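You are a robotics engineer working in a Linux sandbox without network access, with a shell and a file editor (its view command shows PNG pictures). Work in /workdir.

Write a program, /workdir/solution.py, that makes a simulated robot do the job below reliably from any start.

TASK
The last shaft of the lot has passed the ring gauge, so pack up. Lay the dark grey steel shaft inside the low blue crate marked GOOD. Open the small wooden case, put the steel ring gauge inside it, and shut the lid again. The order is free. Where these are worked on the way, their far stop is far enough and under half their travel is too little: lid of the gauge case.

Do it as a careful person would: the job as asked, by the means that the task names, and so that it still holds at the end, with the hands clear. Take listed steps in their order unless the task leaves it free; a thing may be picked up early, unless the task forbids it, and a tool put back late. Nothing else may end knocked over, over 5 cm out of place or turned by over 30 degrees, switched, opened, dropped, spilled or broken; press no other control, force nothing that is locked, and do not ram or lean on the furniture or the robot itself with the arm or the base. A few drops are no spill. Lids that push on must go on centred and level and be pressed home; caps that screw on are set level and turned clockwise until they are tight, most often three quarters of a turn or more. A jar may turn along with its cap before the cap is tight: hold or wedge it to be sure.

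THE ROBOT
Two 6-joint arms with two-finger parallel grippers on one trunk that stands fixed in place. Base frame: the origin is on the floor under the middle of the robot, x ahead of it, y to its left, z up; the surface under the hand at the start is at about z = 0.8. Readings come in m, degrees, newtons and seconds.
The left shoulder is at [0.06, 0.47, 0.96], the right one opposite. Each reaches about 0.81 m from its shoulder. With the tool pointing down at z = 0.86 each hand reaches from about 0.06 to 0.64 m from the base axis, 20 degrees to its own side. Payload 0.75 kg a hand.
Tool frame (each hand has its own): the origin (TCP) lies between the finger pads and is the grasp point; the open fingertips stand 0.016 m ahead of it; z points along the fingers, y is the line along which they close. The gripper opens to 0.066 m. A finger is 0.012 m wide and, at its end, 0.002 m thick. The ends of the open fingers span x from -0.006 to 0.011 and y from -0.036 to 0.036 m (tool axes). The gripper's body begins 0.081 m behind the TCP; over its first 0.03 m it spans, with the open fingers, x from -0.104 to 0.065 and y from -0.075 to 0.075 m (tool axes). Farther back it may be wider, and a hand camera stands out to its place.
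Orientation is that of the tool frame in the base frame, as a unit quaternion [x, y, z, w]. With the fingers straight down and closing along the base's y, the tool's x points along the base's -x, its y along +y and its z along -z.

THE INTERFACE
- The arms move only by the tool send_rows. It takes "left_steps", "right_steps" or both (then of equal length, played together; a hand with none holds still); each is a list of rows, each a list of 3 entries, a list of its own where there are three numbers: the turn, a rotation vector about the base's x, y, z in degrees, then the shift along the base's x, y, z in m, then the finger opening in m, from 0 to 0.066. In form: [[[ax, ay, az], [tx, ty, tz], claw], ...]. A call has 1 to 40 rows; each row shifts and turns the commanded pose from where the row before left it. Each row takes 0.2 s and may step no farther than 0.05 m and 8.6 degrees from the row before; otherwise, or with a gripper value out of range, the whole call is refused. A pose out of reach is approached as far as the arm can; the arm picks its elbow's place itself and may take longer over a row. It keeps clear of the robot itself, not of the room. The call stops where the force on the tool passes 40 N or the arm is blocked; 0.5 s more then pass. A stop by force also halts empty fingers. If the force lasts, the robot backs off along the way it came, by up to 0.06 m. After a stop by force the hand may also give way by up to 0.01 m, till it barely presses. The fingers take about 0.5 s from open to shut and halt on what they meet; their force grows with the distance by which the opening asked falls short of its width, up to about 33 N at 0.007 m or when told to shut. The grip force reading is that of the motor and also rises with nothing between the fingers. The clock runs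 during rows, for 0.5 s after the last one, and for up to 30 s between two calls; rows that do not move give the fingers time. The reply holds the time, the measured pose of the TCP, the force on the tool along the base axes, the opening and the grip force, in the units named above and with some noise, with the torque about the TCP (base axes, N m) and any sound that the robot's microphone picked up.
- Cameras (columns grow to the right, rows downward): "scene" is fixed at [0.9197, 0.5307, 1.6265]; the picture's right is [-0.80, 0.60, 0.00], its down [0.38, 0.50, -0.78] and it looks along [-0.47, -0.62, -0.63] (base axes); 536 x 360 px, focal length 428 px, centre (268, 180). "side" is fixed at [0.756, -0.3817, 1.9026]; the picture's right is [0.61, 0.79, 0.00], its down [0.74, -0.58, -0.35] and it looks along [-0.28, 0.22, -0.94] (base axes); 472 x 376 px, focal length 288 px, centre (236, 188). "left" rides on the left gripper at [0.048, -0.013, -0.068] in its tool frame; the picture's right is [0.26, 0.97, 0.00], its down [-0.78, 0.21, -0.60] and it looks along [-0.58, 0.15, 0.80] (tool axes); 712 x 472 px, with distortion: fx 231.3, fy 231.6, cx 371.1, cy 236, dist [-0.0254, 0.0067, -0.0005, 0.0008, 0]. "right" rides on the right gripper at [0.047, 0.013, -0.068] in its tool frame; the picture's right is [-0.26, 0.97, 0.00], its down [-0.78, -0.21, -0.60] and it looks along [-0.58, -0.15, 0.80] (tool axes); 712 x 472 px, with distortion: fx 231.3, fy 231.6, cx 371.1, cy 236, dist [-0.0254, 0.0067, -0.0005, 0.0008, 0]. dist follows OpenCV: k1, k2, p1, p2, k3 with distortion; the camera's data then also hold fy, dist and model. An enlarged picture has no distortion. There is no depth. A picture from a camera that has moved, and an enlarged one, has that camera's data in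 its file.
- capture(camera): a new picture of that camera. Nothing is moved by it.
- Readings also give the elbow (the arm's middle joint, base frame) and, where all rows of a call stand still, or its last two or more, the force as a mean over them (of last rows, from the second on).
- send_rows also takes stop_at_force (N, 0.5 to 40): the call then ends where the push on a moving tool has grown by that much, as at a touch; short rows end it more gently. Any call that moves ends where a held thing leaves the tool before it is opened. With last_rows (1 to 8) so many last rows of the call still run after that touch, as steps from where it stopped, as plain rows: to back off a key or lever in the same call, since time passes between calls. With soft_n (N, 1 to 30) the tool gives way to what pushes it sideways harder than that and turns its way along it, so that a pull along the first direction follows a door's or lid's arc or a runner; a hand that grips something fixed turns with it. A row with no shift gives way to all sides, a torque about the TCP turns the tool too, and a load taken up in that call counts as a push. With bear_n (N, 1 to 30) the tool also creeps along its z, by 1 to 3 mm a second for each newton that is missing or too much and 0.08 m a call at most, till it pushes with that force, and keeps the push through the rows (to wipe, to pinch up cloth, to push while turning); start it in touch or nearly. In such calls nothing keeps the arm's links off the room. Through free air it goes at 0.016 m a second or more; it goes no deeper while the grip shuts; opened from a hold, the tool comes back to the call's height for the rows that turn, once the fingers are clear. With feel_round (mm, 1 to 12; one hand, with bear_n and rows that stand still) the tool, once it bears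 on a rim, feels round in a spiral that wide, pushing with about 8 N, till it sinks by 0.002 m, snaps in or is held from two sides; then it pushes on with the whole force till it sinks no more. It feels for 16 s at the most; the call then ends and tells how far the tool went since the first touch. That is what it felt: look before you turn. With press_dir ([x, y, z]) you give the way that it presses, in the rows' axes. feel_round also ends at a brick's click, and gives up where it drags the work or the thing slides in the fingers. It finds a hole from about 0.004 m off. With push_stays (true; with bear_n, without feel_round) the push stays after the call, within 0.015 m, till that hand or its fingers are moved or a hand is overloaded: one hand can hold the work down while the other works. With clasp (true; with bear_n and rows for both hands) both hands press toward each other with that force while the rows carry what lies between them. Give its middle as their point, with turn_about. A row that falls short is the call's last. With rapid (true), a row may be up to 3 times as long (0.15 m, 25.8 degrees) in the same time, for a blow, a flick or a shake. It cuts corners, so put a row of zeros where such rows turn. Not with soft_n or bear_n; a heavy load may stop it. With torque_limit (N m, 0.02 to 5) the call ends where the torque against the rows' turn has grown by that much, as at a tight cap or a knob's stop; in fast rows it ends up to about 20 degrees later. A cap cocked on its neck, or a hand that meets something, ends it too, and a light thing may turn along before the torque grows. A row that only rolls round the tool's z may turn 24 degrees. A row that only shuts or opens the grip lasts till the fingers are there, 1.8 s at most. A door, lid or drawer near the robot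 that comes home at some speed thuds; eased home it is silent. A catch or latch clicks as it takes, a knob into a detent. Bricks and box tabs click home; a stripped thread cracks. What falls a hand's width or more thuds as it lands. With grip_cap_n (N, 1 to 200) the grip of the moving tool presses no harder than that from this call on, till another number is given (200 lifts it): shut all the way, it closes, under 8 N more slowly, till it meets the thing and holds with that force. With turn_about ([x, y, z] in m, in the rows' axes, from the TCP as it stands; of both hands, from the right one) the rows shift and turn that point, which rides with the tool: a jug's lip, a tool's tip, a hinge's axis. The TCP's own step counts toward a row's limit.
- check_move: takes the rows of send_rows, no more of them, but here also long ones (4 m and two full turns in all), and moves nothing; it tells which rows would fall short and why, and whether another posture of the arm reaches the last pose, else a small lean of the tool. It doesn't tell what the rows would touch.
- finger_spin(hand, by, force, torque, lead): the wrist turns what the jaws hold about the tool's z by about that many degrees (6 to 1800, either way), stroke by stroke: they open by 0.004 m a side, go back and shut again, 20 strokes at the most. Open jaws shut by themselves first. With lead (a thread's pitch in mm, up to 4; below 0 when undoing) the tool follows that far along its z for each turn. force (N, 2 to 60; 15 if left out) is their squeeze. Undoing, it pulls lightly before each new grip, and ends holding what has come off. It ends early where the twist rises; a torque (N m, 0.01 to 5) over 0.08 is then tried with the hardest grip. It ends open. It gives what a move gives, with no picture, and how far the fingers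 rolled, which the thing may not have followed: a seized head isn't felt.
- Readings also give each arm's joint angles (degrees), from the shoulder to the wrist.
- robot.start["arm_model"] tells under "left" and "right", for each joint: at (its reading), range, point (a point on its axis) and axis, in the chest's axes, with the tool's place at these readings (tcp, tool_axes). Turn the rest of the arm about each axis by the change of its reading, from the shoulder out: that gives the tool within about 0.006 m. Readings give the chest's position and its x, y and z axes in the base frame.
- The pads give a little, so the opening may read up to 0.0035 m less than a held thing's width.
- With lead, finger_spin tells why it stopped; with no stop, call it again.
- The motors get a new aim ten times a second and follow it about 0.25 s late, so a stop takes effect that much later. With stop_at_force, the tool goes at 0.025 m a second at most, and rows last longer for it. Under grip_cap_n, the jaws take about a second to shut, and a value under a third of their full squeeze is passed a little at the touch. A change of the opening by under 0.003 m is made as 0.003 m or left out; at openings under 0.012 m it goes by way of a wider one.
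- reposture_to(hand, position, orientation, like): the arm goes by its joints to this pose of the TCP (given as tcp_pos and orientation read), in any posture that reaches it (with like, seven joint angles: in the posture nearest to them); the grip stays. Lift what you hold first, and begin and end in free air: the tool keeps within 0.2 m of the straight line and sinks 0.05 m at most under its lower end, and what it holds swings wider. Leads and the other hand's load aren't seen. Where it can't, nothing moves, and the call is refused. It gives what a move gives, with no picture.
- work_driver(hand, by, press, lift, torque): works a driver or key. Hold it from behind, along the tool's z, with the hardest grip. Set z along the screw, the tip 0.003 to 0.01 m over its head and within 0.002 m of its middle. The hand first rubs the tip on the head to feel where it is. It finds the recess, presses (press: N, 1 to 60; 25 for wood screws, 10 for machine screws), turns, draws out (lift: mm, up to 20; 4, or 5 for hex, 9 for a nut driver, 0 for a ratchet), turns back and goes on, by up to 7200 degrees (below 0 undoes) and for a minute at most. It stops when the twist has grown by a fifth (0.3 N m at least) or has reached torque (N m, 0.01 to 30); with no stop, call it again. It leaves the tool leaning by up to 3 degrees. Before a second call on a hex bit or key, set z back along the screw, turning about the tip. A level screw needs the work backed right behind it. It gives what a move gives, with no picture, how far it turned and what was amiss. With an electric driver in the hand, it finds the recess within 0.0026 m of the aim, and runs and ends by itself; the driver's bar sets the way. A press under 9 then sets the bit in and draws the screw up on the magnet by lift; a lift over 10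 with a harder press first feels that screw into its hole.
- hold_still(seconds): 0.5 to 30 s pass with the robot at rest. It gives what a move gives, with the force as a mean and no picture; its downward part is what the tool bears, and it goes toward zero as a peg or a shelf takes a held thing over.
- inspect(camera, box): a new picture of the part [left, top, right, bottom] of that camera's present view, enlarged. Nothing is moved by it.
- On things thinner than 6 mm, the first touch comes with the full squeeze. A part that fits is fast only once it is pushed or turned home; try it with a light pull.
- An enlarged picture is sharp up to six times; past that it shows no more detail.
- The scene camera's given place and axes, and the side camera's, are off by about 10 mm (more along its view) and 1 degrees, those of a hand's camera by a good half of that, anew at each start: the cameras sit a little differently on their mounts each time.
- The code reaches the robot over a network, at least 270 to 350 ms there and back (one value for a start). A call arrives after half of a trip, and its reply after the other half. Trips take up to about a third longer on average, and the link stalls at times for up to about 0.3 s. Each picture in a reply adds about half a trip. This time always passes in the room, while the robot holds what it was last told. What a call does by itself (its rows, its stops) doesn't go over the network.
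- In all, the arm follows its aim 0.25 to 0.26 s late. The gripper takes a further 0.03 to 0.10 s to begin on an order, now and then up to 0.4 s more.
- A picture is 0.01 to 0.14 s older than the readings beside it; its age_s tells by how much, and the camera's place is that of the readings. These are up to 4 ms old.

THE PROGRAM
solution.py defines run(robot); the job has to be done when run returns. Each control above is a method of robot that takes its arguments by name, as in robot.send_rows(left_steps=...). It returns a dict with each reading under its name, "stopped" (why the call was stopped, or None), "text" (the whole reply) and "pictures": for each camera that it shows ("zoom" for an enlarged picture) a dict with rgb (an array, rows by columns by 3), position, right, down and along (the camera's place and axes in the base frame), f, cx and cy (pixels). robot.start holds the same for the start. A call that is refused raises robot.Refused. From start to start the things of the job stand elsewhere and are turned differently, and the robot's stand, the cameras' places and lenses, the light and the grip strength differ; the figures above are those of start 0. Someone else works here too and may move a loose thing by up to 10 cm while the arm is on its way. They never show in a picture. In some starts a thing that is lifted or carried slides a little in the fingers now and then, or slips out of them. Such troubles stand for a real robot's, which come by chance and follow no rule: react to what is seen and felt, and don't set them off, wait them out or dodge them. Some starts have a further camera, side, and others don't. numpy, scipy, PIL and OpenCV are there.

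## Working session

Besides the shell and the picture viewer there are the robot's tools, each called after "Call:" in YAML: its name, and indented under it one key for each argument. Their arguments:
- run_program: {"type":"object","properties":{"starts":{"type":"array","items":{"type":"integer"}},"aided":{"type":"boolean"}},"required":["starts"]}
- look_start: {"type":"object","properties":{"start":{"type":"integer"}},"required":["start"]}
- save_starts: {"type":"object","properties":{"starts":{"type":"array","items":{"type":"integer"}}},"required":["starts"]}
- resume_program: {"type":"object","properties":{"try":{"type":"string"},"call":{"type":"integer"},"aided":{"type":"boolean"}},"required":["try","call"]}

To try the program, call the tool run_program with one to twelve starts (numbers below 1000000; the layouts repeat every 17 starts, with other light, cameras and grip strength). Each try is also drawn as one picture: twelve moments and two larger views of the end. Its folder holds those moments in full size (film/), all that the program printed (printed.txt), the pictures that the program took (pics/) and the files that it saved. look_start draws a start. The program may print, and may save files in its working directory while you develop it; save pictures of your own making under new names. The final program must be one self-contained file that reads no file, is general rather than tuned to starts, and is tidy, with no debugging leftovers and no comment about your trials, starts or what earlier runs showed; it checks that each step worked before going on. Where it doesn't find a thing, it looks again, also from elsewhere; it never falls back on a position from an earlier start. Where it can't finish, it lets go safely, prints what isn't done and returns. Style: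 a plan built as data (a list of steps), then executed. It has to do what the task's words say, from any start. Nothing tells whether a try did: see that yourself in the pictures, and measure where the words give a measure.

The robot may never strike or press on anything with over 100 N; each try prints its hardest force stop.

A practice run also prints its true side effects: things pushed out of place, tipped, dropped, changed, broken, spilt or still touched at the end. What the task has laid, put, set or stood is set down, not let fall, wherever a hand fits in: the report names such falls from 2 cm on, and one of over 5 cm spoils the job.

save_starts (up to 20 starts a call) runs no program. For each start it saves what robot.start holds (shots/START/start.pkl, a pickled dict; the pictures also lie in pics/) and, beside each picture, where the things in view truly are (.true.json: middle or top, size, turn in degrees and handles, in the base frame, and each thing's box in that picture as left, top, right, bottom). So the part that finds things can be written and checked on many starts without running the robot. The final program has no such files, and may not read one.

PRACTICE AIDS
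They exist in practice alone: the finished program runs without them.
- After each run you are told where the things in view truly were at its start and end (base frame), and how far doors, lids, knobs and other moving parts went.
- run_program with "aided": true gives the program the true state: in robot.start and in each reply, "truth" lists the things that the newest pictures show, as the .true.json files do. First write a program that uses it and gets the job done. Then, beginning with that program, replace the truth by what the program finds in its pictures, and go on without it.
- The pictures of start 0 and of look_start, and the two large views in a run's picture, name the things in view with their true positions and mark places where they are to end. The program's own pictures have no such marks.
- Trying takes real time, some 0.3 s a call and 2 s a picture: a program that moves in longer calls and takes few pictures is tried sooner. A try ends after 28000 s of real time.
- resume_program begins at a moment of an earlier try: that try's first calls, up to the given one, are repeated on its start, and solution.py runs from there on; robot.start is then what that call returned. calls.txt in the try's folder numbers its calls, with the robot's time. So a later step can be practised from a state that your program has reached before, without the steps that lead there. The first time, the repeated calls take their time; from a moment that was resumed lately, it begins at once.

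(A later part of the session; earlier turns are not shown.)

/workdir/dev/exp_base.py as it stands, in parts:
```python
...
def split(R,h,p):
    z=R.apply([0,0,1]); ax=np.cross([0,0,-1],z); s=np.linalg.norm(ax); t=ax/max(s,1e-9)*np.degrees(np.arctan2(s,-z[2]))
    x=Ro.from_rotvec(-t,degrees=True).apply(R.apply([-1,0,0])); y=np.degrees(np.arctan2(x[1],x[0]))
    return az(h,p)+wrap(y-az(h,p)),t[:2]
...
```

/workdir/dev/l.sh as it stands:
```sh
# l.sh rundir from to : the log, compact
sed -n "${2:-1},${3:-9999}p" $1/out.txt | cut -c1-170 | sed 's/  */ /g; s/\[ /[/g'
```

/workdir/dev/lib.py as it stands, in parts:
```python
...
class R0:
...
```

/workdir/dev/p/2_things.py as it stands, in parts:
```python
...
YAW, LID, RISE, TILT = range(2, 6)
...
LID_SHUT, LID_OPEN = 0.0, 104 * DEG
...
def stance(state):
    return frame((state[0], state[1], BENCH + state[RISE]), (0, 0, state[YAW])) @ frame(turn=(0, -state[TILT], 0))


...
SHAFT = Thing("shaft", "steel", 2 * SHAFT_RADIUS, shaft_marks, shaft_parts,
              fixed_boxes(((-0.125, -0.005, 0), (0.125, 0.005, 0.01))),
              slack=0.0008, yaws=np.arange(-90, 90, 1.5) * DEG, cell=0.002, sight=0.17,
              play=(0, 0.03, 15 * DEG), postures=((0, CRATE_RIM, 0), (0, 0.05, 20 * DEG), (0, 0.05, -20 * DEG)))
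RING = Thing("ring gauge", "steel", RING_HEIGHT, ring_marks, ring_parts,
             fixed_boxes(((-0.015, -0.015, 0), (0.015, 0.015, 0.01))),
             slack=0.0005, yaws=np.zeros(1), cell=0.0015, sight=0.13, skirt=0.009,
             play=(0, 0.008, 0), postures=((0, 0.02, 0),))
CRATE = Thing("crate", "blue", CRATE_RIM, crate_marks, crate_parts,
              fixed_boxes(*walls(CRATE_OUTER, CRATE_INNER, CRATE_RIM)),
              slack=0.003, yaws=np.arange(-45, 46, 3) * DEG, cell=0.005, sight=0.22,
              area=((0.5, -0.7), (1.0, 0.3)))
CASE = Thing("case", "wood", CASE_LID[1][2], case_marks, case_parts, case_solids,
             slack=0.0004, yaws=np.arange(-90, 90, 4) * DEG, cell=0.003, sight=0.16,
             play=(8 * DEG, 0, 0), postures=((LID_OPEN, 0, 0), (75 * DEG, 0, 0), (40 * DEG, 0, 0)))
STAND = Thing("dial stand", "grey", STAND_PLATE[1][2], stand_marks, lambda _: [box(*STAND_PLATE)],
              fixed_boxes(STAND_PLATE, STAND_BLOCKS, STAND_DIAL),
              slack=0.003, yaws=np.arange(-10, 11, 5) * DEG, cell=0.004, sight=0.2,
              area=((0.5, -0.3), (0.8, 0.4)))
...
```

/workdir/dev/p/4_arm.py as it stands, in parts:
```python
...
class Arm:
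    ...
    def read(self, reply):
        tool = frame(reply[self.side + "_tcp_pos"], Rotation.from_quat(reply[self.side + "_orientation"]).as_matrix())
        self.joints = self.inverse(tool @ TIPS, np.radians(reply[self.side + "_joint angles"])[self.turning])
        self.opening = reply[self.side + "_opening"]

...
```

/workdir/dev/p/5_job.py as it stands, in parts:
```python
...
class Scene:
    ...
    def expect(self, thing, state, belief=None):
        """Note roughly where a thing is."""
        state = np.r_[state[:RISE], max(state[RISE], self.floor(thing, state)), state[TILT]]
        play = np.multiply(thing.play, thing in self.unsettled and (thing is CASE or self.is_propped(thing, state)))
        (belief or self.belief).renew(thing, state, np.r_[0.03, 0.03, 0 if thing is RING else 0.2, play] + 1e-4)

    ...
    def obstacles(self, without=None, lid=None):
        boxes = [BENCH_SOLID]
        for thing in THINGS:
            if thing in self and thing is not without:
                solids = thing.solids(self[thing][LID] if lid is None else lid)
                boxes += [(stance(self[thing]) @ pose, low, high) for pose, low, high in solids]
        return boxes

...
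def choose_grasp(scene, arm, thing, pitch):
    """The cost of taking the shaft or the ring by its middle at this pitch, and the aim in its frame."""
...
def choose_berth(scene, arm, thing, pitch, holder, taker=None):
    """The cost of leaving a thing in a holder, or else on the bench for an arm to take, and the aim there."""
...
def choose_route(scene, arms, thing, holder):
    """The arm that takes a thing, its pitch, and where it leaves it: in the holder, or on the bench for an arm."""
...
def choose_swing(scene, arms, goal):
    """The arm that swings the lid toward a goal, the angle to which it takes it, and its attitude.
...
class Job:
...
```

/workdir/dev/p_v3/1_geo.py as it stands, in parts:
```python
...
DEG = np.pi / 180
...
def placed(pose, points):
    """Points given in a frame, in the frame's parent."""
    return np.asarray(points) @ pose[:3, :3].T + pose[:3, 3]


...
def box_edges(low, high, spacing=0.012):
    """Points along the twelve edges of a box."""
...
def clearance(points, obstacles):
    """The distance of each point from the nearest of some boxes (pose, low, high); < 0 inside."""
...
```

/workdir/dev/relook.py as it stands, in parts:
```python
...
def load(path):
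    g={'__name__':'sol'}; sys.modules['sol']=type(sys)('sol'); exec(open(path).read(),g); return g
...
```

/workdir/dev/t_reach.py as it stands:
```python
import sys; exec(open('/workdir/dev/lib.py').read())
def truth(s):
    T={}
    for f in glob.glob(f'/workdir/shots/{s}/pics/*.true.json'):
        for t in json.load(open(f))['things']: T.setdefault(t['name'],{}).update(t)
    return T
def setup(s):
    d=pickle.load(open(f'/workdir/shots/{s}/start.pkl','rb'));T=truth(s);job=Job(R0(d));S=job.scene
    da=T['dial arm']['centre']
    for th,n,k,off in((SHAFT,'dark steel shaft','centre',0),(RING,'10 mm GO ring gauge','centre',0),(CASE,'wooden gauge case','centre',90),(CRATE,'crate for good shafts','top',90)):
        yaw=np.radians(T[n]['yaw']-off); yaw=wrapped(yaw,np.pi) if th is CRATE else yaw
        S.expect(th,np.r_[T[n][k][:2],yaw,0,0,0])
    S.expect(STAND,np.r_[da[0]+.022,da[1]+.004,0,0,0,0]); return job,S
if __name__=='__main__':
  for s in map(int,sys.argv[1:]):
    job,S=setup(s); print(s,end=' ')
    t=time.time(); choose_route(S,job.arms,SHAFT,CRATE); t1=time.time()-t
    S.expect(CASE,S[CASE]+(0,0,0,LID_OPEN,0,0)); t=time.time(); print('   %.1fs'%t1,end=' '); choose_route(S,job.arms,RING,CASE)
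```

Call:
run_program:
  starts: [206,207,209,213,214,216]
  aided: true

```text
start 206: the program ran to its end; ended at 349 s after 132 calls; force stops 0; side effects: black shaft was dropped, not set down; dark steel shaft was let fall 8 cm into its place; picture: runs/029_start206/film.png
truly, at the start (base frame, m): dark steel shaft middle [0.39, -0.239, 0.805], turned 15.0 degrees; crate for good shafts top [0.78, -0.32, 0.814], turned -90.0 degrees; lid of the gauge case middle [0.329, 0.037, 0.824], turned to -0.0 degrees (shut 0.0, open 105.0); 10 mm GO ring gauge middle [0.493, -0.163, 0.805], turned -97.0 degrees; gauge case top [0.328, 0.037, 0.806], turned 83.0 degrees; wooden gauge case middle [0.328, 0.037, 0.81], turned 83.0 degrees; dial needle middle [0.614, 0.02, 0.931], turned to -0.1 degrees (shut 0.0, open 576.0); dial arm middle [0.638, 0.016, 0.925], turned to -0.0 degrees (shut 0.0, open 100.0); dial plunger middle [0.625, 0.02, 0.874], slid to -0.0 (shut 0.0, open 0.008); crate for good shafts middle [0.78, -0.32, 0.837], turned -90.0 degrees
truly, at the end (base frame, m): dark steel shaft middle [0.713, -0.339, 0.819], turned -40.0 degrees; crate for good shafts top [0.78, -0.32, 0.814], turned -90.0 degrees; lid of the gauge case middle [0.324, 0.037, 0.824], turned to -0.0 degrees (shut 0.0, open 105.0); 10 mm GO ring gauge middle [0.323, 0.039, 0.811], turned -85.0 degrees; gauge case top [0.323, 0.037, 0.806], turned 83.0 degrees; right bench drawer middle [0.443, -0.48, 0.652], slid to 0.0 (shut 0.0, open 0.34); steel shaft middle [0.697, 0.475, 0.805], turned 180.0 degrees; steel shaft middle [0.701, 0.444, 0.805], turned -180.0 degrees; steel shaft middle [0.698, 0.496, 0.805], turned -180.0 degrees; steel shaft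 middle [0.697, 0.506, 0.805], turned -180.0 degrees; reject crate middle [0.67, -0.64, 0.837], turned -90.0 degrees; steel shaft middle [0.709, 0.454, 0.805], turned -180.0 degrees; wooden gauge case middle [0.323, 0.037, 0.81], turned 83.0 degrees; red-marked steel shaft middle [0.712, 0.465, 0.805], turned -180.0 degrees
truly, parts that move: lid of the gauge case turns from 0 (shut) to 105 (open) degrees: -0 at the start, -0 to 105 on the way, -0 at the end; dial needle turns from 0 (shut) to 576 (open) degrees: -0.1 at the start, -0.1 to -0.1 on the way, -0.1 at the end; dial arm turns from 0 (shut) to 100 (open) degrees: -0 at the start, -0 to -0 on the way, -0 at the end; dial plunger slides from 0 (shut) to 8 (open) mm: -0 at the start, -0 to -0 on the way, -0 at the end; right bench drawer slides from 0 (shut) to 340 (open) mm: 0 at the start, 0 to 0 on the way, 0 at the end; digital scale tare button slides from 0 (shut) to 2 (open) mm: -0 at the start, -0 to -0 on the way, -0 at the end; sliding jaw of the caliper slides from 0 (shut) to 130 (open) mm: 20 at the start, 20 to 20 on the way, 20 at the end
lay the shaft in the crate: the shaft slipped out of the fingers
put the ring gauge in the case: the ring gauge slipped out of the fingers

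start 207: the program ran to its end; ended at 476 s after 175 calls; force stops 0; side effects: none; picture: runs/029_start207/film.png
truly, at the start (base frame, m): dark steel shaft middle [0.433, -0.277, 0.805], turned -141.0 degrees; crate for good shafts top [0.78, -0.37, 0.814], turned -90.0 degrees; lid of the gauge case middle [0.359, 0.191, 0.824], turned to -0.0 degrees (shut 0.0, open 105.0); 10 mm GO ring gauge middle [0.532, -0.02, 0.805], turned -58.0 degrees; gauge case top [0.36, 0.191, 0.806], turned -72.0 degrees; wooden gauge case middle [0.36, 0.191, 0.81], turned -72.0 degrees; dial arm middle [0.638, -0.034, 0.925], turned to -0.0 degrees (shut 0.0, open 100.0); dial plunger middle [0.625, -0.03, 0.874], slid to -0.0 (shut 0.0, open 0.008)
truly, at the end (base frame, m): dark steel shaft middle [0.762, -0.388, 0.819], turned 41.0 degrees; crate for good shafts top [0.78, -0.37, 0.814], turned -90.0 degrees; lid of the gauge case middle [0.361, 0.192, 0.824], turned to -0.0 degrees (shut 0.0, open 105.0); 10 mm GO ring gauge middle [0.357, 0.189, 0.811], turned 12.0 degrees; gauge case top [0.361, 0.192, 0.806], turned -69.0 degrees; wooden gauge case middle [0.361, 0.192, 0.81], turned -69.0 degrees; right bench drawer middle [0.443, -0.53, 0.652], slid to 0.0 (shut 0.0, open 0.34); steel shaft middle [0.697, 0.425, 0.805], turned 180.0 degrees; steel shaft middle [0.697, 0.456, 0.805], turned -180.0 degrees; steel shaft middle [0.698, 0.446, 0.805], turned -180.0 degrees; steel shaft middle [0.701, 0.394, 0.805], turned -180.0 degrees; left bench drawer middle [0.443, 0.63, 0.652], slid to 0.0 (shut 0.0, open 0.34); yellow-marked steel shaft middle [0.707, 0.465, 0.805], turned 180.0 degrees; steel shaft middle [0.709, 0.404, 0.805],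 turned -180.0 degrees; red-marked steel shaft middle [0.712, 0.415, 0.805], turned -180.0 degrees; steel shaft middle [0.712, 0.436, 0.805], turned -180.0 degrees
truly, parts that move: lid of the gauge case turns from 0 (shut) to 105 (open) degrees: -0 at the start, -0 to 105 on the way, -0 at the end; dial arm turns from 0 (shut) to 100 (open) degrees: -0 at the start, -0 to -0 on the way, -0 at the end; dial plunger slides from 0 (shut) to 8 (open) mm: -0 at the start, -0 to -0 on the way, -0 at the end; left bench drawer slides from 0 (shut) to 340 (open) mm: 0 at the start, 0 to 0 on the way, 0 at the end; right bench drawer slides from 0 (shut) to 340 (open) mm: 0 at the start, 0 to 0 on the way, 0 at the end; dial needle turns from 0 (shut) to 576 (open) degrees: -0.1 at the start, -0.1 to -0.1 on the way, -0.1 at the end; digital scale tare button slides from 0 (shut) to 2 (open) mm: -0 at the start, -0 to -0 on the way, -0 at the end; sliding jaw of the caliper slides from 0 (shut) to 130 (open) mm: 20 at the start, 20 to 20 on the way, 20 at the end
lay the shaft in the crate: the shaft has been moved
lay the shaft in the crate: the shaft slipped out of the fingers
put the ring gauge in the case: the ring gauge has been moved
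put the ring gauge in the case: the ring gauge slipped out of the fingers

start 209: the program ran to its end; ended at 342 s after 155 calls; force stops 2, the hardest at 40 N; side effects: black shaft was dropped, not set down; dark steel shaft was let fall 9 cm into its place; picture: runs/029_start209/film.png
truly, at the start (base frame, m): dark steel shaft middle [0.329, -0.269, 0.805], turned 32.0 degrees; crate for good shafts top [0.73, -0.32, 0.814], turned -90.0 degrees; lid of the gauge case middle [0.434, 0.073, 0.824], turned to -0.0 degrees (shut 0.0, open 105.0); 10 mm GO ring gauge middle [0.353, -0.147, 0.805], turned -68.0 degrees; gauge case top [0.435, 0.073, 0.806], turned -136.0 degrees; wooden gauge case middle [0.435, 0.073, 0.81], turned -136.0 degrees; dial needle middle [0.564, 0.02, 0.931], turned to -0.1 degrees (shut 0.0, open 576.0); dial arm middle [0.588, 0.016, 0.925], turned to -0.0 degrees (shut 0.0, open 100.0); dial plunger middle [0.575, 0.02, 0.874], slid to -0.0 (shut 0.0, open 0.008)
truly, at the end (base frame, m): dark steel shaft middle [0.639, -0.315, 0.819], turned -51.0 degrees; crate for good shafts top [0.73, -0.32, 0.814], turned -90.0 degrees; lid of the gauge case middle [0.432, 0.076, 0.824], turned to -0.0 degrees (shut 0.0, open 105.0); 10 mm GO ring gauge middle [0.429, 0.078, 0.811], turned -53.0 degrees; gauge case top [0.433, 0.076, 0.806], turned -136.0 degrees; steel shaft middle [0.651, 0.444, 0.805], turned 180.0 degrees; steel shaft middle [0.647, 0.475, 0.805], turned 180.0 degrees; steel shaft middle [0.648, 0.495, 0.805], turned 180.0 degrees; steel shaft middle [0.647, 0.506, 0.805], turned 180.0 degrees; steel shaft middle [0.659, 0.454, 0.805], turned 180.0 degrees; red-marked steel shaft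 middle [0.662, 0.465, 0.805], turned 180.0 degrees; reject crate middle [0.62, -0.64, 0.837], turned -90.0 degrees; steel shaft middle [0.662, 0.485, 0.805], turned 180.0 degrees; yellow-marked steel shaft middle [0.657, 0.515, 0.805], turned 180.0 degrees; wooden gauge case middle [0.433, 0.076, 0.81], turned -136.0 degrees
truly, parts that move: lid of the gauge case turns from 0 (shut) to 105 (open) degrees: -0 at the start, -0 to 105 on the way, -0 at the end; dial needle turns from 0 (shut) to 576 (open) degrees: -0.1 at the start, -0.1 to -0.1 on the way, -0.1 at the end; dial arm turns from 0 (shut) to 100 (open) degrees: -0 at the start, -0 to -0 on the way, -0 at the end; dial plunger slides from 0 (shut) to 8 (open) mm: -0 at the start, -0 to -0 on the way, -0 at the end; sliding jaw of the caliper slides from 0 (shut) to 130 (open) mm: 20 at the start, 20 to 20 on the way, 20 at the end
lay the shaft in the crate: the shaft slipped out of the fingers
put the ring gauge in the case: the left hand did not get there (the held thing left the tool)
put the ring gauge in the case: the left hand did not get there (stopped in row 4 (left hand): the force on the tool passed its limit at 40 N (the readings are from after the stop); the commanded pose is now the measured one)

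start 213: the program ran to its end; ended at 401 s after 157 calls; force stops 0; side effects: black shaft was dropped, not set down; dark steel shaft was let fall 8 cm into its place; picture: runs/029_start213/film.png
truly, at the start (base frame, m): dark steel shaft middle [0.337, -0.188, 0.805], turned -99.0 degrees; crate for good shafts top [0.73, -0.32, 0.814], turned -90.0 degrees; lid of the gauge case middle [0.373, 0.078, 0.824], turned to -0.0 degrees (shut 0.0, open 105.0); 10 mm GO ring gauge middle [0.412, -0.08, 0.805], turned 108.0 degrees; gauge case top [0.373, 0.077, 0.806], turned 146.0 degrees; wooden gauge case middle [0.373, 0.077, 0.81], turned 146.0 degrees; dial needle middle [0.564, 0.02, 0.931], turned to -0.1 degrees (shut 0.0, open 576.0); dial arm middle [0.588, 0.016, 0.925], turned to -0.0 degrees (shut 0.0, open 100.0); dial plunger middle [0.575, 0.02, 0.874], slid to -0.0 (shut 0.0, open 0.008)
truly, at the end (base frame, m): dark steel shaft middle [0.614, -0.304, 0.819], turned 113.0 degrees; crate for good shafts top [0.73, -0.32, 0.814], turned -90.0 degrees; lid of the gauge case middle [0.372, 0.075, 0.824], turned to -0.0 degrees (shut 0.0, open 105.0); 10 mm GO ring gauge middle [0.373, 0.076, 0.811], turned -80.0 degrees; gauge case top [0.371, 0.075, 0.806], turned 144.0 degrees; right bench drawer middle [0.393, -0.48, 0.652], slid to 0.0 (shut 0.0, open 0.34); steel shaft middle [0.647, 0.475, 0.805], turned 180.0 degrees; steel shaft middle [0.651, 0.444, 0.805], turned -180.0 degrees; steel shaft middle [0.648, 0.496, 0.805], turned -180.0 degrees; steel shaft middle [0.647, 0.506, 0.805], turned -180.0 degrees; steel shaft middle [0.659, 0.454, 0.805], turned -180.0 degrees; red-marked steel shaft middle [0.662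, 0.465, 0.805], turned -180.0 degrees; steel shaft middle [0.662, 0.486, 0.805], turned -180.0 degrees; yellow-marked steel shaft middle [0.657, 0.515, 0.805], turned 180.0 degrees; reject crate middle [0.62, -0.64, 0.837], turned -90.0 degrees; wooden gauge case middle [0.371, 0.075, 0.81], turned 144.0 degrees
truly, parts that move: lid of the gauge case turns from 0 (shut) to 105 (open) degrees: -0 at the start, -0 to 105 on the way, -0 at the end; dial needle turns from 0 (shut) to 576 (open) degrees: -0.1 at the start, -0.1 to -0.1 on the way, -0.1 at the end; dial arm turns from 0 (shut) to 100 (open) degrees: -0 at the start, -0 to -0 on the way, -0 at the end; dial plunger slides from 0 (shut) to 8 (open) mm: -0 at the start, -0 to -0 on the way, -0 at the end; right bench drawer slides from 0 (shut) to 340 (open) mm: 0 at the start, 0 to 0 on the way, 0 at the end; sliding jaw of the caliper slides from 0 (shut) to 130 (open) mm: 20 at the start, 20 to 20 on the way, 20 at the end
lay the shaft in the crate: the shaft has been moved
lay the shaft in the crate: the shaft slipped out of the fingers
put the ring gauge in the case: the ring gauge has been moved
put the ring gauge in the case: the ring gauge slipped out of the fingers

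start 214: the program ran to its end; ended at 373 s after 154 calls; force stops 0; side effects: none; picture: runs/029_start214/film.png
truly, at the start (base frame, m): dark steel shaft middle [0.365, -0.213, 0.805], turned 123.0 degrees; crate for good shafts top [0.73, -0.32, 0.814], turned -90.0 degrees; lid of the gauge case middle [0.39, 0.254, 0.824], turned to -0.0 degrees (shut 0.0, open 105.0); 10 mm GO ring gauge middle [0.486, -0.091, 0.805], turned -89.0 degrees; gauge case top [0.391, 0.254, 0.806], turned -87.0 degrees; dial needle middle [0.564, 0.02, 0.931], turned to -0.1 degrees (shut 0.0, open 576.0); dial arm middle [0.588, 0.016, 0.925], turned to -0.0 degrees (shut 0.0, open 100.0); dial plunger middle [0.575, 0.02, 0.874], slid to -0.0 (shut 0.0, open 0.008); wooden gauge case middle [0.391, 0.254, 0.81], turned -87.0 degrees
truly, at the end (base frame, m): dark steel shaft middle [0.692, -0.325, 0.819], turned 50.0 degrees; crate for good shafts top [0.73, -0.32, 0.814], turned -90.0 degrees; lid of the gauge case middle [0.399, 0.25, 0.824], turned to -0.0 degrees (shut 0.0, open 105.0); 10 mm GO ring gauge middle [0.395, 0.249, 0.811], turned -18.0 degrees; gauge case top [0.399, 0.25, 0.806], turned -87.0 degrees; wooden gauge case middle [0.399, 0.25, 0.81], turned -87.0 degrees; steel shaft middle [0.647, 0.475, 0.805], turned 180.0 degrees; steel shaft middle [0.651, 0.444, 0.805], turned -180.0 degrees; steel shaft middle [0.648, 0.496, 0.805], turned -180.0 degrees; steel shaft middle [0.647, 0.506, 0.805], turned -180.0 degrees; steel shaft middle [0.659, 0.454, 0.805], turned -180.0 degrees; red-marked steel shaft middle [0.662, 0.465, 0.805], turned -180.0 degrees; steel shaft middle [0.662, 0.486, 0.805], turned -180.0 degrees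; yellow-marked steel shaft middle [0.657, 0.515, 0.805], turned 180.0 degrees; reject crate middle [0.62, -0.64, 0.837], turned -90.0 degrees
truly, parts that move: lid of the gauge case turns from 0 (shut) to 105 (open) degrees: -0 at the start, -0 to 105 on the way, -0 at the end; dial needle turns from 0 (shut) to 576 (open) degrees: -0.1 at the start, -0.1 to -0.1 on the way, -0.1 at the end; dial arm turns from 0 (shut) to 100 (open) degrees: -0 at the start, -0 to -0 on the way, -0 at the end; dial plunger slides from 0 (shut) to 8 (open) mm: -0 at the start, -0 to -0 on the way, -0 at the end; sliding jaw of the caliper slides from 0 (shut) to 130 (open) mm: 20 at the start, 20 to 20 on the way, 20 at the end
lay the shaft in the crate: the shaft slipped out of the fingers
put the ring gauge in the case: the ring gauge has been moved
put the ring gauge in the case: the ring gauge slipped out of the fingers

start 216: the program ran to its end; ended at 395 s after 153 calls; force stops 0; side effects: ring go was dropped, not set down; picture: runs/029_start216/film.png
truly, at the start (base frame, m): dark steel shaft middle [0.4, -0.149, 0.805], turned -22.0 degrees; crate for good shafts top [0.78, -0.27, 0.814], turned -90.0 degrees; lid of the gauge case middle [0.426, 0.104, 0.824], turned to -0.0 degrees (shut 0.0, open 105.0); 10 mm GO ring gauge middle [0.365, -0.03, 0.805], turned -1.0 degrees; gauge case top [0.425, 0.103, 0.806], turned 130.0 degrees; wooden gauge case middle [0.425, 0.103, 0.81], turned 130.0 degrees; dial needle middle [0.614, 0.07, 0.931], turned to -0.1 degrees (shut 0.0, open 576.0); dial arm middle [0.638, 0.066, 0.925], turned to -0.0 degrees (shut 0.0, open 100.0); dial plunger middle [0.625, 0.07, 0.874], slid to -0.0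 (shut 0.0, open 0.008)
truly, at the end (base frame, m): dark steel shaft middle [0.752, -0.297, 0.819], turned 40.0 degrees; crate for good shafts top [0.78, -0.27, 0.814], turned -90.0 degrees; lid of the gauge case middle [0.425, 0.101, 0.824], turned to -0.0 degrees (shut 0.0, open 105.0); 10 mm GO ring gauge middle [0.406, 0.112, 0.811], turned -17.0 degrees; gauge case top [0.424, 0.101, 0.806], turned 130.0 degrees; right bench drawer middle [0.443, -0.43, 0.652], slid to 0.0 (shut 0.0, open 0.34); wooden gauge case middle [0.424, 0.101, 0.81], turned 130.0 degrees; reject crate middle [0.67, -0.59, 0.837], turned -90.0 degrees; steel shaft middle [0.701, 0.494, 0.805], turned -180.0 degrees; steel shaft middle [0.697, 0.525, 0.805], turned 180.0 degrees
truly, parts that move: lid of the gauge case turns from 0 (shut) to 105 (open) degrees: -0 at the start, -0 to 105 on the way, -0 at the end; dial needle turns from 0 (shut) to 576 (open) degrees: -0.1 at the start, -0.1 to -0.1 on the way, -0.1 at the end; dial arm turns from 0 (shut) to 100 (open) degrees: -0 at the start, -0 to -0 on the way, -0 at the end; dial plunger slides from 0 (shut) to 8 (open) mm: -0 at the start, -0 to -0 on the way, -0 at the end; right bench drawer slides from 0 (shut) to 340 (open) mm: 0 at the start, 0 to 0 on the way, 0 at the end; sliding jaw of the caliper slides from 0 (shut) to 130 (open) mm: 20 at the start, 20 to 20 on the way, 20 at the end
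lay the shaft in the crate: the shaft slipped out of the fingers
put the ring gauge in the case: the ring gauge slipped out of the fingers
put the ring gauge in the case: the ring gauge is out of reach
```

```bash
cd /workdir; n=$(grep -n "INJECT drop ring" runs/029_start209/out.txt | tail -1 | cut -d: -f1); bash dev/l.sh runs/029_start209 $((n-12)) $((n+50)) | grep -v search; echo ======; n=$(grep -n "INJECT dropped" runs/029_start216/out.txt | tail -1 | cut -d: -f1); bash dev/l.sh runs/029_start216 $n $((n+50))
```

```text
grasp 4.0 [300. 0. 35.]
 grip l (0.056,) op 55.7 gf 0.1 F [-5 8 -4] [312 -65 902 | -65 1 19] 
 t190 c74 l -> [349 -119 842 | 300 0 35] e [-0.8 0.6 -0.4] F [3 -4 5] op 55.7 
M#21_1 l ring stay 1.00 at [362.3 -141.6] yaw 0.0 off [9.3 5.4] dz 0.7
 t192 c76 l -> [358 -134 817 | 300 0 35] e [1.2 0.6 -1.9] F [-12 25 2] op 55.7 
M#22_1 l ring stay 1.00 at [362.5 -141.7] yaw -0.0 off [9.5 5.3] dz 0.0
 t194 c78 l -> [364 -144 817 | 300 0 35] e [-1.2 -0.3 -1. ] F [-13 28 2] op 55.7 
 t196 c79 l -> [364 -144 799 | 300 0 35] e [-0.4 -1.4 1.9] F [-12 27 5] op 55.7 G 
 t198 c80 l -> [364 -144 795 | 300 0 35] e [0.1 -2.1 6.3] F [-12 22 -1] op 55.7 G STOP stopped in row 2 (left hand): the force on the tool changed by as much as was
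 INHAND ring gauge [10.7 -2.3 15.9] at [354. -148. 807.] [0.802, 0.812] t 199.7
 grip l (0,) op 30.6 gf 33.6 F [-3 9 -4] [365 -147 804 | -60 -0 35] 
 t201 c82 l -> [365 -147 834 | -60 -0 35] e [0.6 -1.2 -1. ] F [-3 3 -9] op 30.6 
INJECT drop ring after 14 rows
INJECT dropped at [0.3601, -0.133, 0.9821]
 t204 c83 l -> [433 106 959 | -76 0 16] e [-62. -239.8 0.7] F [-16 30 -8] op 30.6 STOP the held thing left the tool
put the ring gauge in the case: the left hand did not get there (the held thing left the tool)
 t206 c84 l -> [371 -134 980 | -61 -0 34] e [1.1 -2.1 4. ] F [-2 4 1] op 30.6 
 INHAND ring gauge [9.9 0.9 16.7] at [363. -127. 976.] [0.971, 0.982] t 207.4
 t207 c85 l -> [433 106 959 | -76 0 16] e [-58.8 -232. 13.8] F [-16 32 -11] op 30.6 STOP stopped in row 4 (left hand): the force on the tool passed its limit at 4
put the ring gauge in the case: the left hand did not get there (stopped in row 4 (left hand): the force on the tool passed its limit at 40 N (the readings are from after
 t209 c86 l -> [375 -126 993 | -61 -0 33] e [-0.5 -1.6 3.9] F [-16 32 -11] op 30.6 
 t214 c87 l -> [433 106 959 | -76 0 16] e [0.2 0.5 3. ] F [5 -4 7] op 30.6 
M#23_1 l case free 1.00 at [439.7 81.9] yaw 134.4 lid 108.4 off [6.7 8.9] 1.4 truelid 105.0 dz 0.3
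M#23_2 l case free 1.00 at [440.1 82.1] yaw 134.4 lid 108.4 off [7.1 9.1] 1.4 truelid 105.0 dz 0.3
M#23_3 l case free 0.66 at [441.4 81.2] yaw 134.4 lid -0.1 off [8.4 8.2] 1.4 truelid 105.0 dz 0.9
M#23_4 l case free 1.00 at [439.4 81.5] yaw 134.3 lid 108.3 off [6.4 8.5] 1.3 truelid 105.0 dz 0.2
M#23_5 l case free 0.72 at [439.4 78.9] yaw 134.2 lid 91.2 off [6.4 5.9] 1.2 truelid 105.0 dz 0.6
M#23_6 l case free 0.43 at [476. 81.9] yaw 44.5 lid 36.3 off [43. 8.9] -88.5 truelid 105.0 dz -0.6
M#23_7 l case free 0.74 at [441.2 80.6] yaw 314.3 lid -12.7 off [8.2 7.6] -178.7 truelid 105.0 dz 2.6
berth 2.0 [-0.1 0. 6.5] [180. 0. 25.]
 INHAND ring gauge [8.6 -1.7 14.5] at [428. 77. 857.] [0.849, 0.865] t 220.5
 t220 c89 l -> [440 82 851 | 314 0 25] e [-2.6 -1.2 0.9] F [4 -3 6] op 30.6 
M#24_1 l case stay 0.91 at [435.7 84.1] yaw 134.3 lid 106.4 off [2.7 11.1] 1.3 truelid 105.0 dz -0.5
 t223 c91 l -> [436 84 836 | 314 0 25] e [0.2 2. -1.8] F [1 -2 5] op 30.6 
 t224 c92 l -> [436 84 822 | 314 0 25] e [-1.3 -0.3 -0.2] F [-11 12 2] op 30.6 
 t226 c93 l -> [436 84 804 | 314 0 25] e [1.3 -2.8 4. ] F [0 0 8] op 30.6 G 
 grip l (0.044,) op 44.5 gf 0.1 F [-5 4 1] [437 83 808 | -45 0 26] 
 t230 c95 l -> [437 83 858 | -45 0 26] e [0.3 -0. -4.9] F [-1 -1 -10] op 44.5 
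 t233 c96 l -> [435 84 932 | -46 0 8] e [1.6 1.4 1.8] F [-16 16 -5] op 44.5 
 grip l (0.066,) op 65.5 gf 0.1 F [-3 4 -2] [436 86 934 | -46 0 8] 
M#25_1 l ring free 1.00 at [432.3 86.6] yaw -45.3 off [3.3 10.6] dz 0.1
M#25_2 l ring free 1.00 at [432.4 86.7] yaw -45.3 off [3.4 10.7] dz 0.1
 t238 c99 l -> [430 108 959 | -76 0 16] e [0.6 -1.4 -3.4] F [17 -17 3] op 65.5 
M#26_1 l case stay 1.00 at [435.5 84.5] yaw 134.3 lid 107.3 off [2.5 11.5] 1.3 truelid 105.0 dz -0.7
STEP shut the case
 t241 c101 l -> [429 109 959 | -76 0 16] e [0.2 1.1 -0.6] F [14 -13 1] op 65.5 
M#27_1 l case stay 1.00 at [435.3 84.5] yaw 134.3 lid 107.6 off [2.3 11.5] 1.3 truelid 105.0 dz 0.1
swing 6.7 left [107.6 83. ] [180. 0. -61.]
 grip l (0.066,) op 65.5 gf 0.1 F [7 -4 1] [429 110 959 | -76 -0 16] 
 t246 c104 l -> [476 43 959 | 314 0 19] e [-2.7 -1.8 -0.4] F [-20 22 -8] op 65.5 
M#28_1 l case stay 0.85 at [434.9 85.1] yaw 134.3 lid 107.3 off [1.9 12.1] 1.3 truelid 105.0 dz 1.7
M#28_2 l case free 0.87 at [438.1 82.8] yaw 134.2 lid 105.5 off [5.1 9.8] 1.2 truelid 105.0 dz 2.0
M#28_3 l case free 0.12 at [514.1 65.4] yaw 62.5 lid 99.3 off [81.1 -7.6] -70.5 truelid 105.0 dz -1.9
 t249 c106 l -> [482 37 931 | 314 0 19] e [0.9 0.9 0.4] F [4 -5 7] op 65.5 
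M#29_1 l case stay 0.87 at [434.8 85.2] yaw 134.3 lid 107.0 off [1.8 12.2] 1.3 truelid 105.0 dz -0.6
 t252 c108 l -> [487 32 912 | 314 0 19] e [-0.7 0.3 -1.6] F [-15 15 -2] op 65.5 
======
INJECT dropped at [0.3971, 0.0955, 0.98]
 MOVED ring gauge [395. 88. 966.] -> [409. 112. 811.] yaw 15.0 -17.0 t 306.6
 t307 c115 l -> [354 84 851 | 223 0 25] e [49.4 8.3 109.4] F [15 -18 2] op 0.0 STOP the held thing left the tool
put the ring gauge in the case: the ring gauge slipped out of the fingers
 grip l (0.044,) op 43.6 gf 0.0 F [7 -9 -1] [403 92 969 | 16 -1 8] 
 t310 c117 l -> [403 92 1019 | 16 -1 8] e [0.4 -0.6 6.1] F [-10 13 -9] op 43.6 
 t315 c118 l -> [410 86 931 | -48 0 4] e [1.1 3.9 2.7] F [2 -4 6] op 43.6 
 grip l (0.066,) op 65.6 gf 0.0 F [-8 11 -7] [410 90 936 | -47 -1 4] 
M#30_1 l ring free 0.00 at [402.6 93.6] yaw 16.1 off [-6.4 -18.4] dz 0.4
 search ring gauge 0.94 [419. 112.] 16 0
M#30_2 l ring free 1.00 at [417.8 111.5] yaw 16.1 off [8.8 -0.5] dz 0.4
 search ring gauge 0.94 [419. 112.] 16 0
M#30_3 l ring free 1.00 at [417.8 111.5] yaw 16.1 off [8.8 -0.5] dz 0.4
 search ring gauge 0.91 [413. 112.] 16 0
M#30_4 l ring free 1.00 at [415.7 111.5] yaw 16.1 z 812.7 tilt -0.0 off [6.7 -0.5] truez 811 dz 1.0
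route 0.4 left -10 case
 t323 c121 l -> [345 88 960 | -23 0 0] e [-1.2 -2.5 -2.3] F [13 -17 3] op 65.6 
M#31_1 l case free 0.05 at [376.4 56. ] yaw 36.6 lid 103.7 off [-50.6 -44. ] -3.4 truelid 98.8 dz -0.1
 search case 0.90 [444. 108.] 42 104
M#31_2 l case free 0.98 at [435.5 102.4] yaw 41.3 lid 98.4 off [8.5 2.4] 1.3 truelid 98.8 dz 0.3
 search case 0.72 [429. 99.] 42 0
M#31_3 l case free 0.81 at [432.9 98.1] yaw 41.3 lid -7.5 off [5.9 -1.9] 1.3 truelid 98.8 dz 0.6
 search case 0.91 [444. 108.] 42 104
M#31_4 l case free 0.98 at [435.5 102.4] yaw 41.3 lid 98.5 off [8.5 2.4] 1.3 truelid 98.8 dz 0.3
 search case 0.79 [441. 102.] 42 75
M#31_5 l case free 0.73 at [435.2 101.4] yaw 41.2 lid 91.5 off [8.2 1.4] 1.2 truelid 98.8 dz 0.8
 search case 0.72 [441. 102.] 42 40
M#31_6 l case free 0.44 at [432.4 99.9] yaw 41.1 lid 44.8 off [5.4 -0.1] 1.1 truelid 98.8 dz -0.7
M#31_7 l case free 0.64 at [432.5 99.2] yaw 221.0 lid -17.3 off [5.5 -0.8] -179.0 truelid 98.8 dz 1.0
grasp inf [0. -30. -10.]
put the ring gauge in the case: the ring gauge is out of reach
 grip l (0.066,) op 65.6 gf 0.0 F [-3 2 -4] [344 87 959 | -23 0 0] 
 t329 c124 l -> [344 87 1009 | -23 0 0] e [0.4 -0.2 0.5] F [-11 15 -8] op 65.6 
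 t332 c125 l -> [427 105 931 | -45 0 4] e [-0.3 1.9 1.2] F [2 -3 5] op 65.6 
M#32_1 l ring free 1.00 at [418.2 112.5] yaw 16.1 off [9.2 0.5] dz 0.6
 search ring gauge 0.90 [421. 113.] 16 0
M#32_2 l ring free 1.00 at [418.3 112.6] yaw 16.1 off [9.3 0.6] dz 0.6
 search ring gauge 0.90 [419. 113.] 16 0
M#32_3 l ring free 1.00 at [418.2 112.5] yaw 16.1 off [9.2 0.5] dz 0.6
 search ring gauge 0.86 [416. 114.] 16 0
M#32_4 l ring free 1.00 at [418. 112.5] yaw 16.1 z 811.7 tilt -0.0 off [9. 0.5] truez 811 dz 0.7
 t338 c127 l -> [405 94 957 | 16 0 8] e [-0.3 -1.2 0. ] F [-13 18 -5] op 65.6 
M#33_1 l case free 0.99 at [435.3 101.8] yaw 41.3 lid 98.6 off [8.3 1.8] 1.3 truelid 98.8 dz -1.4
 search case 0.95 [439. 108.] 39 98
M#33_2 l case free 0.99 at [435.6 102.2] yaw 41.3 lid 98.6 off [8.6 2.2] 1.3 truelid 98.8 dz -1.4
 search case 0.89 [433. 99.] 43 0
M#33_3 l case free 0.74 at [434.8 97.6] yaw 41.4 lid 1.9 off [7.8 -2.4] 1.4 truelid 98.8 dz 5.0
 search case 0.98 [445. 108.] 43 104
M#33_4 l case free 1.00 at [436.3 102.7] yaw 41.4 lid 98.6 off [9.3 2.7] 1.4 truelid 98.8 dz -1.4
 search case 0.84 [445. 96.] 39 75
M#33_5 l case free 0.55 at [446.9 88.6] yaw 41.4 lid 76.6 off [19.9 -11.4] 1.4 truelid 98.8 dz -0.4
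```

```bash
cd /workdir; cat dev/t_reach2.py; echo ------; cat dev/lib.py; echo -----; python3 - <<'EOF'
import json,glob
for s in range(17):
    T={}
    for f in glob.glob(f'shots/{s}/pics/*.true.json'):
        d=json.load(open(f))
        for t in (d if isinstance(d,list) else d.get('things',d.get('truth',[]))): T.setdefault(t['name'],t)
    g=lambda n:(T[n].get('centre') or T[n].get('top'))[:2]+[T[n].get('yaw')] if n in T else None
    c=g('crate for good shafts')
    rel=lambda v:[round(v[0]-c[0]+.78,3),round(v[1]-c[1]-.32,3),v[2]]
    print(s,'crate',c[:2],'shaft',g('dark steel shaft'),'ring',g('10 mm GO ring gauge')[:2],'case',g('wooden gauge case'))
EOF
```

```text
import sys; exec(open('/workdir/dev/t_reach.py').read().split("if __name__")[0])
import io,contextlib
def info(arm,aims):
    aims=np.atleast_2d(aims); w=backed(aims,WRIST)[...,:3]-arm.shoulder; st=np.linalg.norm(w,axis=-1); az=np.arctan2(w[:,1],w[:,0]); f=turn_at(aims)[...,2]
    b=np.arcsin(w[:,2]/st)-np.arccos(st/.606)-np.arctan2(f[:,2],f[:,0]*np.cos(az)+f[:,1]*np.sin(az))
    return 'b%.0f s%.0f'%(np.degrees(b.min()),1000*st.max())
for s in map(int,sys.argv[1:]):
    job,S=setup(s); o='%2d'%s
    with contextlib.redirect_stdout(io.StringIO()):
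      for th,ho in((SHAFT,CRATE),(RING,CASE)):
        if th is RING:
            for goal in (LID_OPEN,2*DEG):
              while abs(S[CASE][LID]-goal)>3*DEG:
                arm,end,att=choose_swing(S,job.arms,goal); o+=' | %s>%.0f %s'%(arm.side[0],end/DEG,info(arm,aims_on(S[CASE],stroke(S[CASE],end,att)[1])))
                S.expect(CASE,np.r_[S[CASE][:3],end,0,0])
            S.expect(CASE,np.r_[S[CASE][:3],LID_OPEN,0,0])
        arm,hold,(h,t)=choose_route(S,job.arms,th,ho); c,a=choose_grasp(S,arm,th,hold); c2,a2=choose_berth(S,arm,th,hold,h,t)
        o+=' | %s %s p%.0f r%.0f %.1f %s > %s %.1f %s x%.0f'%(th.name[:2],arm.side[0],hold/DEG,a[4]/DEG,c,info(arm,aims_on(S[th],a)),h.name[:2] if h else 'RELAY',c2,info(arm,aims_on(S[h],a2)),a2[0]*1000)
    print(o)
------
import sys,pickle,json,glob,time,os
exec(''.join(open(f).read() for f in sorted(glob.glob('/workdir/dev/p/[0-9]_*.py'))))
np.set_printoptions(precision=2,suppress=True,linewidth=200)
class R0:
    def __init__(s,start): s.start=start
-----
0 crate [0.73, -0.27] shaft [0.363, -0.212, 70.0] ring [0.437, -0.021] case [0.286, 0.154, 160.0]
1 crate [0.783, -0.318] shaft [0.4, -0.077, -57.0] ring [0.415, 0.085] case [0.442, 0.23, 96.0]
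2 crate [0.78, -0.32] shaft [0.39, -0.239, 15.0] ring [0.493, -0.163] case [0.328, 0.037, 82.0]
3 crate [0.78, -0.37] shaft [0.433, -0.277, -141.0] ring [0.532, -0.02] case [0.36, 0.191, -72.0]
4 crate [0.73, -0.27] shaft [0.308, -0.141, -94.0] ring [0.476, -0.024] case [0.319, 0.117, -31.0]
5 crate [0.73, -0.32] shaft [0.329, -0.269, 32.0] ring [0.353, -0.147] case [0.435, 0.073, -136.0]
6 crate [0.73, -0.37] shaft [0.266, -0.088, 72.0] ring [0.415, -0.075] case [0.344, 0.173, 55.0]
7 crate [0.73, -0.32] shaft [0.371, -0.177, 11.0] ring [0.416, -0.022] case [0.284, 0.087, -16.0]
8 crate [0.73, -0.37] shaft [0.285, -0.216, 77.0] ring [0.407, -0.09] case [0.361, 0.133, -16.0]
9 crate [0.73, -0.32] shaft [0.337, -0.188, -99.0] ring [0.412, -0.08] case [0.373, 0.077, 146.0]
10 crate [0.73, -0.32] shaft [0.365, -0.213, 122.0] ring [0.486, -0.091] case [0.391, 0.254, -87.0]
11 crate [0.78, -0.32] shaft [0.344, -0.114, -130.0] ring [0.465, -0.186] case [0.454, 0.127, 67.0]
12 crate [0.78, -0.27] shaft [0.4, -0.149, -22.0] ring [0.365, -0.03] case [0.425, 0.103, 130.0]
13 crate [0.797, -0.198] shaft [0.344, -0.127, -179.0] ring [0.46, 0.009] case [0.335, 0.191, 66.0]
14 crate [0.741, -0.258] shaft [0.31, -0.173, 90.0] ring [0.447, -0.109] case [0.445, 0.122, -82.0]
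15 crate [0.73, -0.32] shaft [0.395, -0.095, -72.0] ring [0.309, -0.001] case [0.454, 0.189, -124.0]
16 crate [0.73, -0.32] shaft [0.288, -0.045, -129.0] ring [0.406, -0.041] case [0.462, 0.221, -51.0]
```

```bash
cd /workdir; cat dev/t_reach.py; python3 - <<'EOF'
import numpy as np
D={0:([0.73,-0.27],[0.363,-0.212],[0.437,-0.021],[0.286,0.154]),2:([0.78,-0.32],[0.39,-0.239],[0.493,-0.163],[0.328,0.037])}
EOF
```

```text
import sys; exec(open('/workdir/dev/lib.py').read())
def truth(s):
    T={}
    for f in glob.glob(f'/workdir/shots/{s}/pics/*.true.json'):
        for t in json.load(open(f))['things']: T.setdefault(t['name'],{}).update(t)
    return T
def setup(s):
    d=pickle.load(open(f'/workdir/shots/{s}/start.pkl','rb'));T=truth(s);job=Job(R0(d));S=job.scene
    da=T['dial arm']['centre']
    for th,n,k,off in((SHAFT,'dark steel shaft','centre',0),(RING,'10 mm GO ring gauge','centre',0),(CASE,'wooden gauge case','centre',90),(CRATE,'crate for good shafts','top',90)):
        yaw=np.radians(T[n]['yaw']-off); yaw=wrapped(yaw,np.pi) if th is CRATE else yaw
        S.expect(th,np.r_[T[n][k][:2],yaw,0,0,0])
    S.expect(STAND,np.r_[da[0]+.022,da[1]+.004,0,0,0,0]); return job,S
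if __name__=='__main__':
  for s in map(int,sys.argv[1:]):
    job,S=setup(s); print(s,end=' ')
    t=time.time(); choose_route(S,job.arms,SHAFT,CRATE); t1=time.time()-t
    S.expect(CASE,S[CASE]+(0,0,0,LID_OPEN,0,0)); t=time.time(); print('   %.1fs'%t1,end=' '); choose_route(S,job.arms,RING,CASE)
```

```bash
cd /workdir; cat > dev/t_rand.py <<'EOF'
import sys; exec(open('/workdir/dev/t_reach.py').read().split("if __name__")[0])
import io,contextlib
d=pickle.load(open('/workdir/shots/0/start.pkl','rb'))
WIDE=float(sys.argv[3]) if len(sys.argv)>3 else 0
def layout(seed):
    rng=np.random.default_rng(seed); job=Job(R0(d)); S=job.scene
    dx=rng.choice([0,0,0.05,0.067]); dy=rng.choice([0,0,0.05,-0.05,0.12])
    S.expect(CRATE,np.r_[.73+dx,-.32+dy,0,0,0,0]); S.expect(STAND,np.r_[.61+dx,.02+dy,0,0,0,0])
    for th,(x0,x1,y0,y1) in ((CASE,(.27,.47,.03,.26)),(SHAFT,(.26,.40,-.27,-.03)),(RING,(.30,.49,-.19,.09))):
        while True:
            st=np.r_[rng.uniform(x0,x1)+dx*.6,rng.uniform(y0,y1)+dy*.7,rng.uniform(-np.pi,np.pi),0,0,0]
            a=rng.uniform(0,6.3); st[:2]+=WIDE*rng.uniform(.3,1)*np.r_[np.cos(a),np.sin(a)]*(rng.random()<.5)
            pts=placed(stance(st),box_edges(*({CASE:((-.045,-.07,0),(.06,.07,.02))}.get(th) or th.solids(0)[0][1:])))
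            if clearance(pts,S.obstacles(without=th)[1:]).min()>0.03 and pts[:,0].min()>0.19: break
        S.expect(th,st)
    return job,S
if __name__=='__main__':
  for s in range(int(sys.argv[1]),int(sys.argv[2])):
    job,S=layout(s); o='%3d cr%.0f,%.0f ca%.0f,%.0f,%.0f'%(s,*S[CRATE][:2]*100,*S[CASE][:2]*100,S[CASE][2]/DEG); buf=io.StringIO()
    with contextlib.redirect_stdout(buf):
      for th,ho in((SHAFT,CRATE),(RING,CASE)):
       try:
        if th is RING:
            for goal in (LID_OPEN,2*DEG):
              n=0
              while abs(S[CASE][LID]-goal)>3*DEG and n<5:
                arm,end,att=choose_swing(S,job.arms,goal); o+=' %s>%.0f(%s)'%(arm.side[0],end/DEG,buf.getvalue().split('swing ')[-1].split()[0]); n+=1
                S.expect(CASE,np.r_[S[CASE][:3],end,0,0])
            S.expect(CASE,np.r_[S[CASE][:3],LID_OPEN,0,0])
        arm,hold,(h,t)=choose_route(S,job.arms,th,ho); c,a=choose_grasp(S,arm,th,hold); c2,a2=choose_berth(S,arm,th,hold,h,t)
        o+=' | %s%.0f,%.0f %s p%.0f %.1f > %s %.1f |'%(th.name[:2],*S[th][:2]*100,arm.side[0],hold/DEG,c,h.name[:2] if h else 'RELAY',c2)
        if th is SHAFT: S.expect(SHAFT,np.r_[S[CRATE][:2],0,0,0,0])
       except Trouble as e: o+=' FAIL '+str(e)+' %s'%(S[th][:3]*(100,100,57.3))
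    print(o,flush=True)
EOF
export OMP_NUM_THREADS=1 OPENBLAS_NUM_THREADS=1; (timeout 560 python3 dev/t_rand.py 0 60 > /tmp/r1.txt 2>&1 &  timeout 560 python3 dev/t_rand.py 100 160 0.1 > /tmp/r2.txt 2>&1; wait); wc -l /tmp/r1.txt /tmp/r2.txt; cat /tmp/r1.txt | cut -c1-170
```

```text
  30 /tmp/r1.txt
  29 /tmp/r2.txt
  59 total
  0 cr80,-37 ca36,0,-174 | sh40,-17 r p35 2.1 > cr 7.9 | r>76(6.8) l>104(4.6) l>2(7.3) | ri51,4 l p45 7.4 > ca 3.5 |
  1 cr73,-27 ca35,19,-170 | sh37,-16 r p10 0.2 > cr 4.5 | l>104(1.0) l>2(0.9) | ri35,6 l p-10 0.2 > ca 0.3 |
  2 cr80,-32 ca37,22,-147 | sh31,-20 r p0 0.0 > RELAY 0.0 | l>104(0.9) l>2(0.9) | ri47,-7 r p15 0.4 > RELAY 1.4 |
  3 cr80,-32 ca36,21,30 | sh32,-9 r p30 2.0 > cr 11.0 | l>104(0.9) l>2(0.8) | ri40,-19 r p10 0.2 > RELAY 1.6 |
  4 cr78,-20 ca40,34,-151 | sh31,2 r p45 3.4 > cr 10.9 | l>104(1.0) l>2(0.9) | ri48,17 l p-10 0.2 > ca 0.3 |
  5 cr78,-20 ca46,23,-77 | sh43,3 r p45 9.8 > cr 10.9 | l>104(1.9) l>2(1.6) | ri34,5 l p-10 0.2 > ca 0.2 |
  6 cr73,-27 ca34,15,-45 | sh31,-7 r p10 0.2 > cr 4.5 | l>104(1.4) l>2(1.1) | ri40,-13 r p0 0.0 > RELAY 2.3 |
  7 cr80,-37 ca49,17,-99 | sh42,-11 r p35 2.1 > cr 7.9 | l>104(3.4) l>2(3.4) | ri39,-22 r p15 0.4 > RELAY 1.4 |
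  8 cr78,-32 ca37,5,-8 | sh32,-7 r p35 2.1 > cr 6.6 | l>104(4.4) l>76(4.3) l>2(2.5) | ri51,2 l p25 2.1 > ca 2.3 |
  9 cr73,-20 ca33,25,100 | sh38,5 r p35 2.0 > cr 4.9 | l>104(1.0) l>2(0.9) | ri47,9 l p-10 0.6 > ca 0.4 |
 10 cr80,-20 ca35,30,-126 | sh42,-8 r p45 3.4 > cr 15.2 | l>104(0.9) l>2(0.8) | ri48,13 l p-10 0.3 > ca 0.2 |
 11 cr73,-32 ca37,17,-170 | sh30,-24 r p10 0.2 > cr 3.6 | l>104(1.4) l>2(1.4) | ri41,-12 r p10 0.2 > RELAY 2.0 |
 12 cr78,-32 ca32,24,129 | sh33,-17 r p35 2.1 > cr 6.6 | l>104(1.6) l>2(0.9) | ri37,-0 l p15 0.4 > ca 0.5 |
 13 cr80,-20 ca48,30,-86 | sh36,1 l p10 0.2 > RELAY 1.6 | l>104(0.9) l>2(0.8) | ri53,-10 r p20 0.6 > RELAY 1.3 |
 14 cr73,-20 ca34,28,130 | sh36,-7 r p35 2.1 > cr 4.9 | l>104(1.4) l>2(0.8) | ri36,2 l p-10 0.3 > ca 0.5 |
 15 cr80,-37 ca47,7,-164 | sh35,-20 r p35 2.1 > cr 7.9 | l>76(7.5) l>104(5.4) l>76(8.7) l>2(2.8) | ri52,-13 r p15 0.4 > RELAY 1.4 |
 16 cr78,-27 ca39,9,-55 | sh41,-22 r p40 2.8 > cr 7.4 | l>104(4.7) l>76(4.0) l>2(2.3) | ri52,5 l p-20 3.2 > ca 2.3 |
 17 cr78,-20 ca33,24,-47 | sh38,-1 r p45 3.4 > cr 10.9 | l>104(0.8) l>2(0.8) | ri52,13 l p-10 0.8 > ca 0.2 |
 18 cr80,-32 ca45,9,-150 | sh38,-16 r p25 1.1 > cr 12.5 | l>104(5.2) l>2(5.1) | ri46,-15 r p10 0.2 > RELAY 1.6 |
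 19 cr78,-27 ca41,14,150 | sh38,-6 r p30 1.5 > cr 10.3 | l>90(5.3) l>104(0.9) l>83(5.4) l>2(0.8) | ri50,-14 r p10 0.2 > RELAY 2.0 |
 20 cr80,-32 ca40,6,8 | sh44,-10 r p40 2.7 > cr 8.5 | l>104(4.5) l>2(4.8) | ri35,-18 r p0 0.0 > RELAY 4.0 |
 21 cr73,-37 ca39,16,-148 | sh28,-8 r p20 0.6 > cr 2.4 | l>104(1.0) l>2(0.9) | ri36,-10 l p30 1.7 > ca 1.6 |
 22 cr80,-32 ca35,5,55 | sh42,-26 r p25 1.3 > cr 12.5 | l>104(3.1) l>2(3.2) | ri40,-13 r p0 0.1 > RELAY 4.0 |
 23 cr73,-37 ca40,2,-139 | sh32,-23 r p10 0.3 > cr 2.9 | l>104(6.4) l>2(6.3) | ri44,-22 r p15 0.4 > ca 0.8 |
 24 cr73,-32 ca35,16,2 | sh27,-9 r p25 1.1 > cr 2.7 | l>104(0.9) l>2(0.8) | ri31,3 l p-10 0.9 > ca 0.2 |
 25 cr78,-32 ca30,8,-48 | sh40,-24 r p35 2.1 > cr 6.6 | l>104(2.3) l>2(2.1) | ri48,-15 r p15 0.4 > ca 1.8 |
 26 cr80,-27 ca36,8,77 | sh37,-19 r p40 2.8 > cr 10.6 | l>104(3.1) l>2(3.1) | ri51,-9 r p20 0.6 > RELAY 3.8 |
 27 cr73,-37 ca33,2,-64 | sh39,-23 r p10 0.3 > cr 2.9 | l>104(6.4) l>76(4.4) r>2(2.2) | ri39,-14 r p-10 0.2 > ca 0.6 |
 28 cr78,-20 ca48,29,-168 | sh42,-6 r p45 3.4 > cr 10.9 | l>104(2.4) l>2(2.4) | ri34,16 l p-10 0.2 > ca 0.4 |
 29 cr80,-32 ca41,15,-85 | sh35,-26 r p40 2.8 > cr 8.5 | l>104(2.4) l>2(2.1) | ri50,-1 l p30 2.3 > ca 1.9 |
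```

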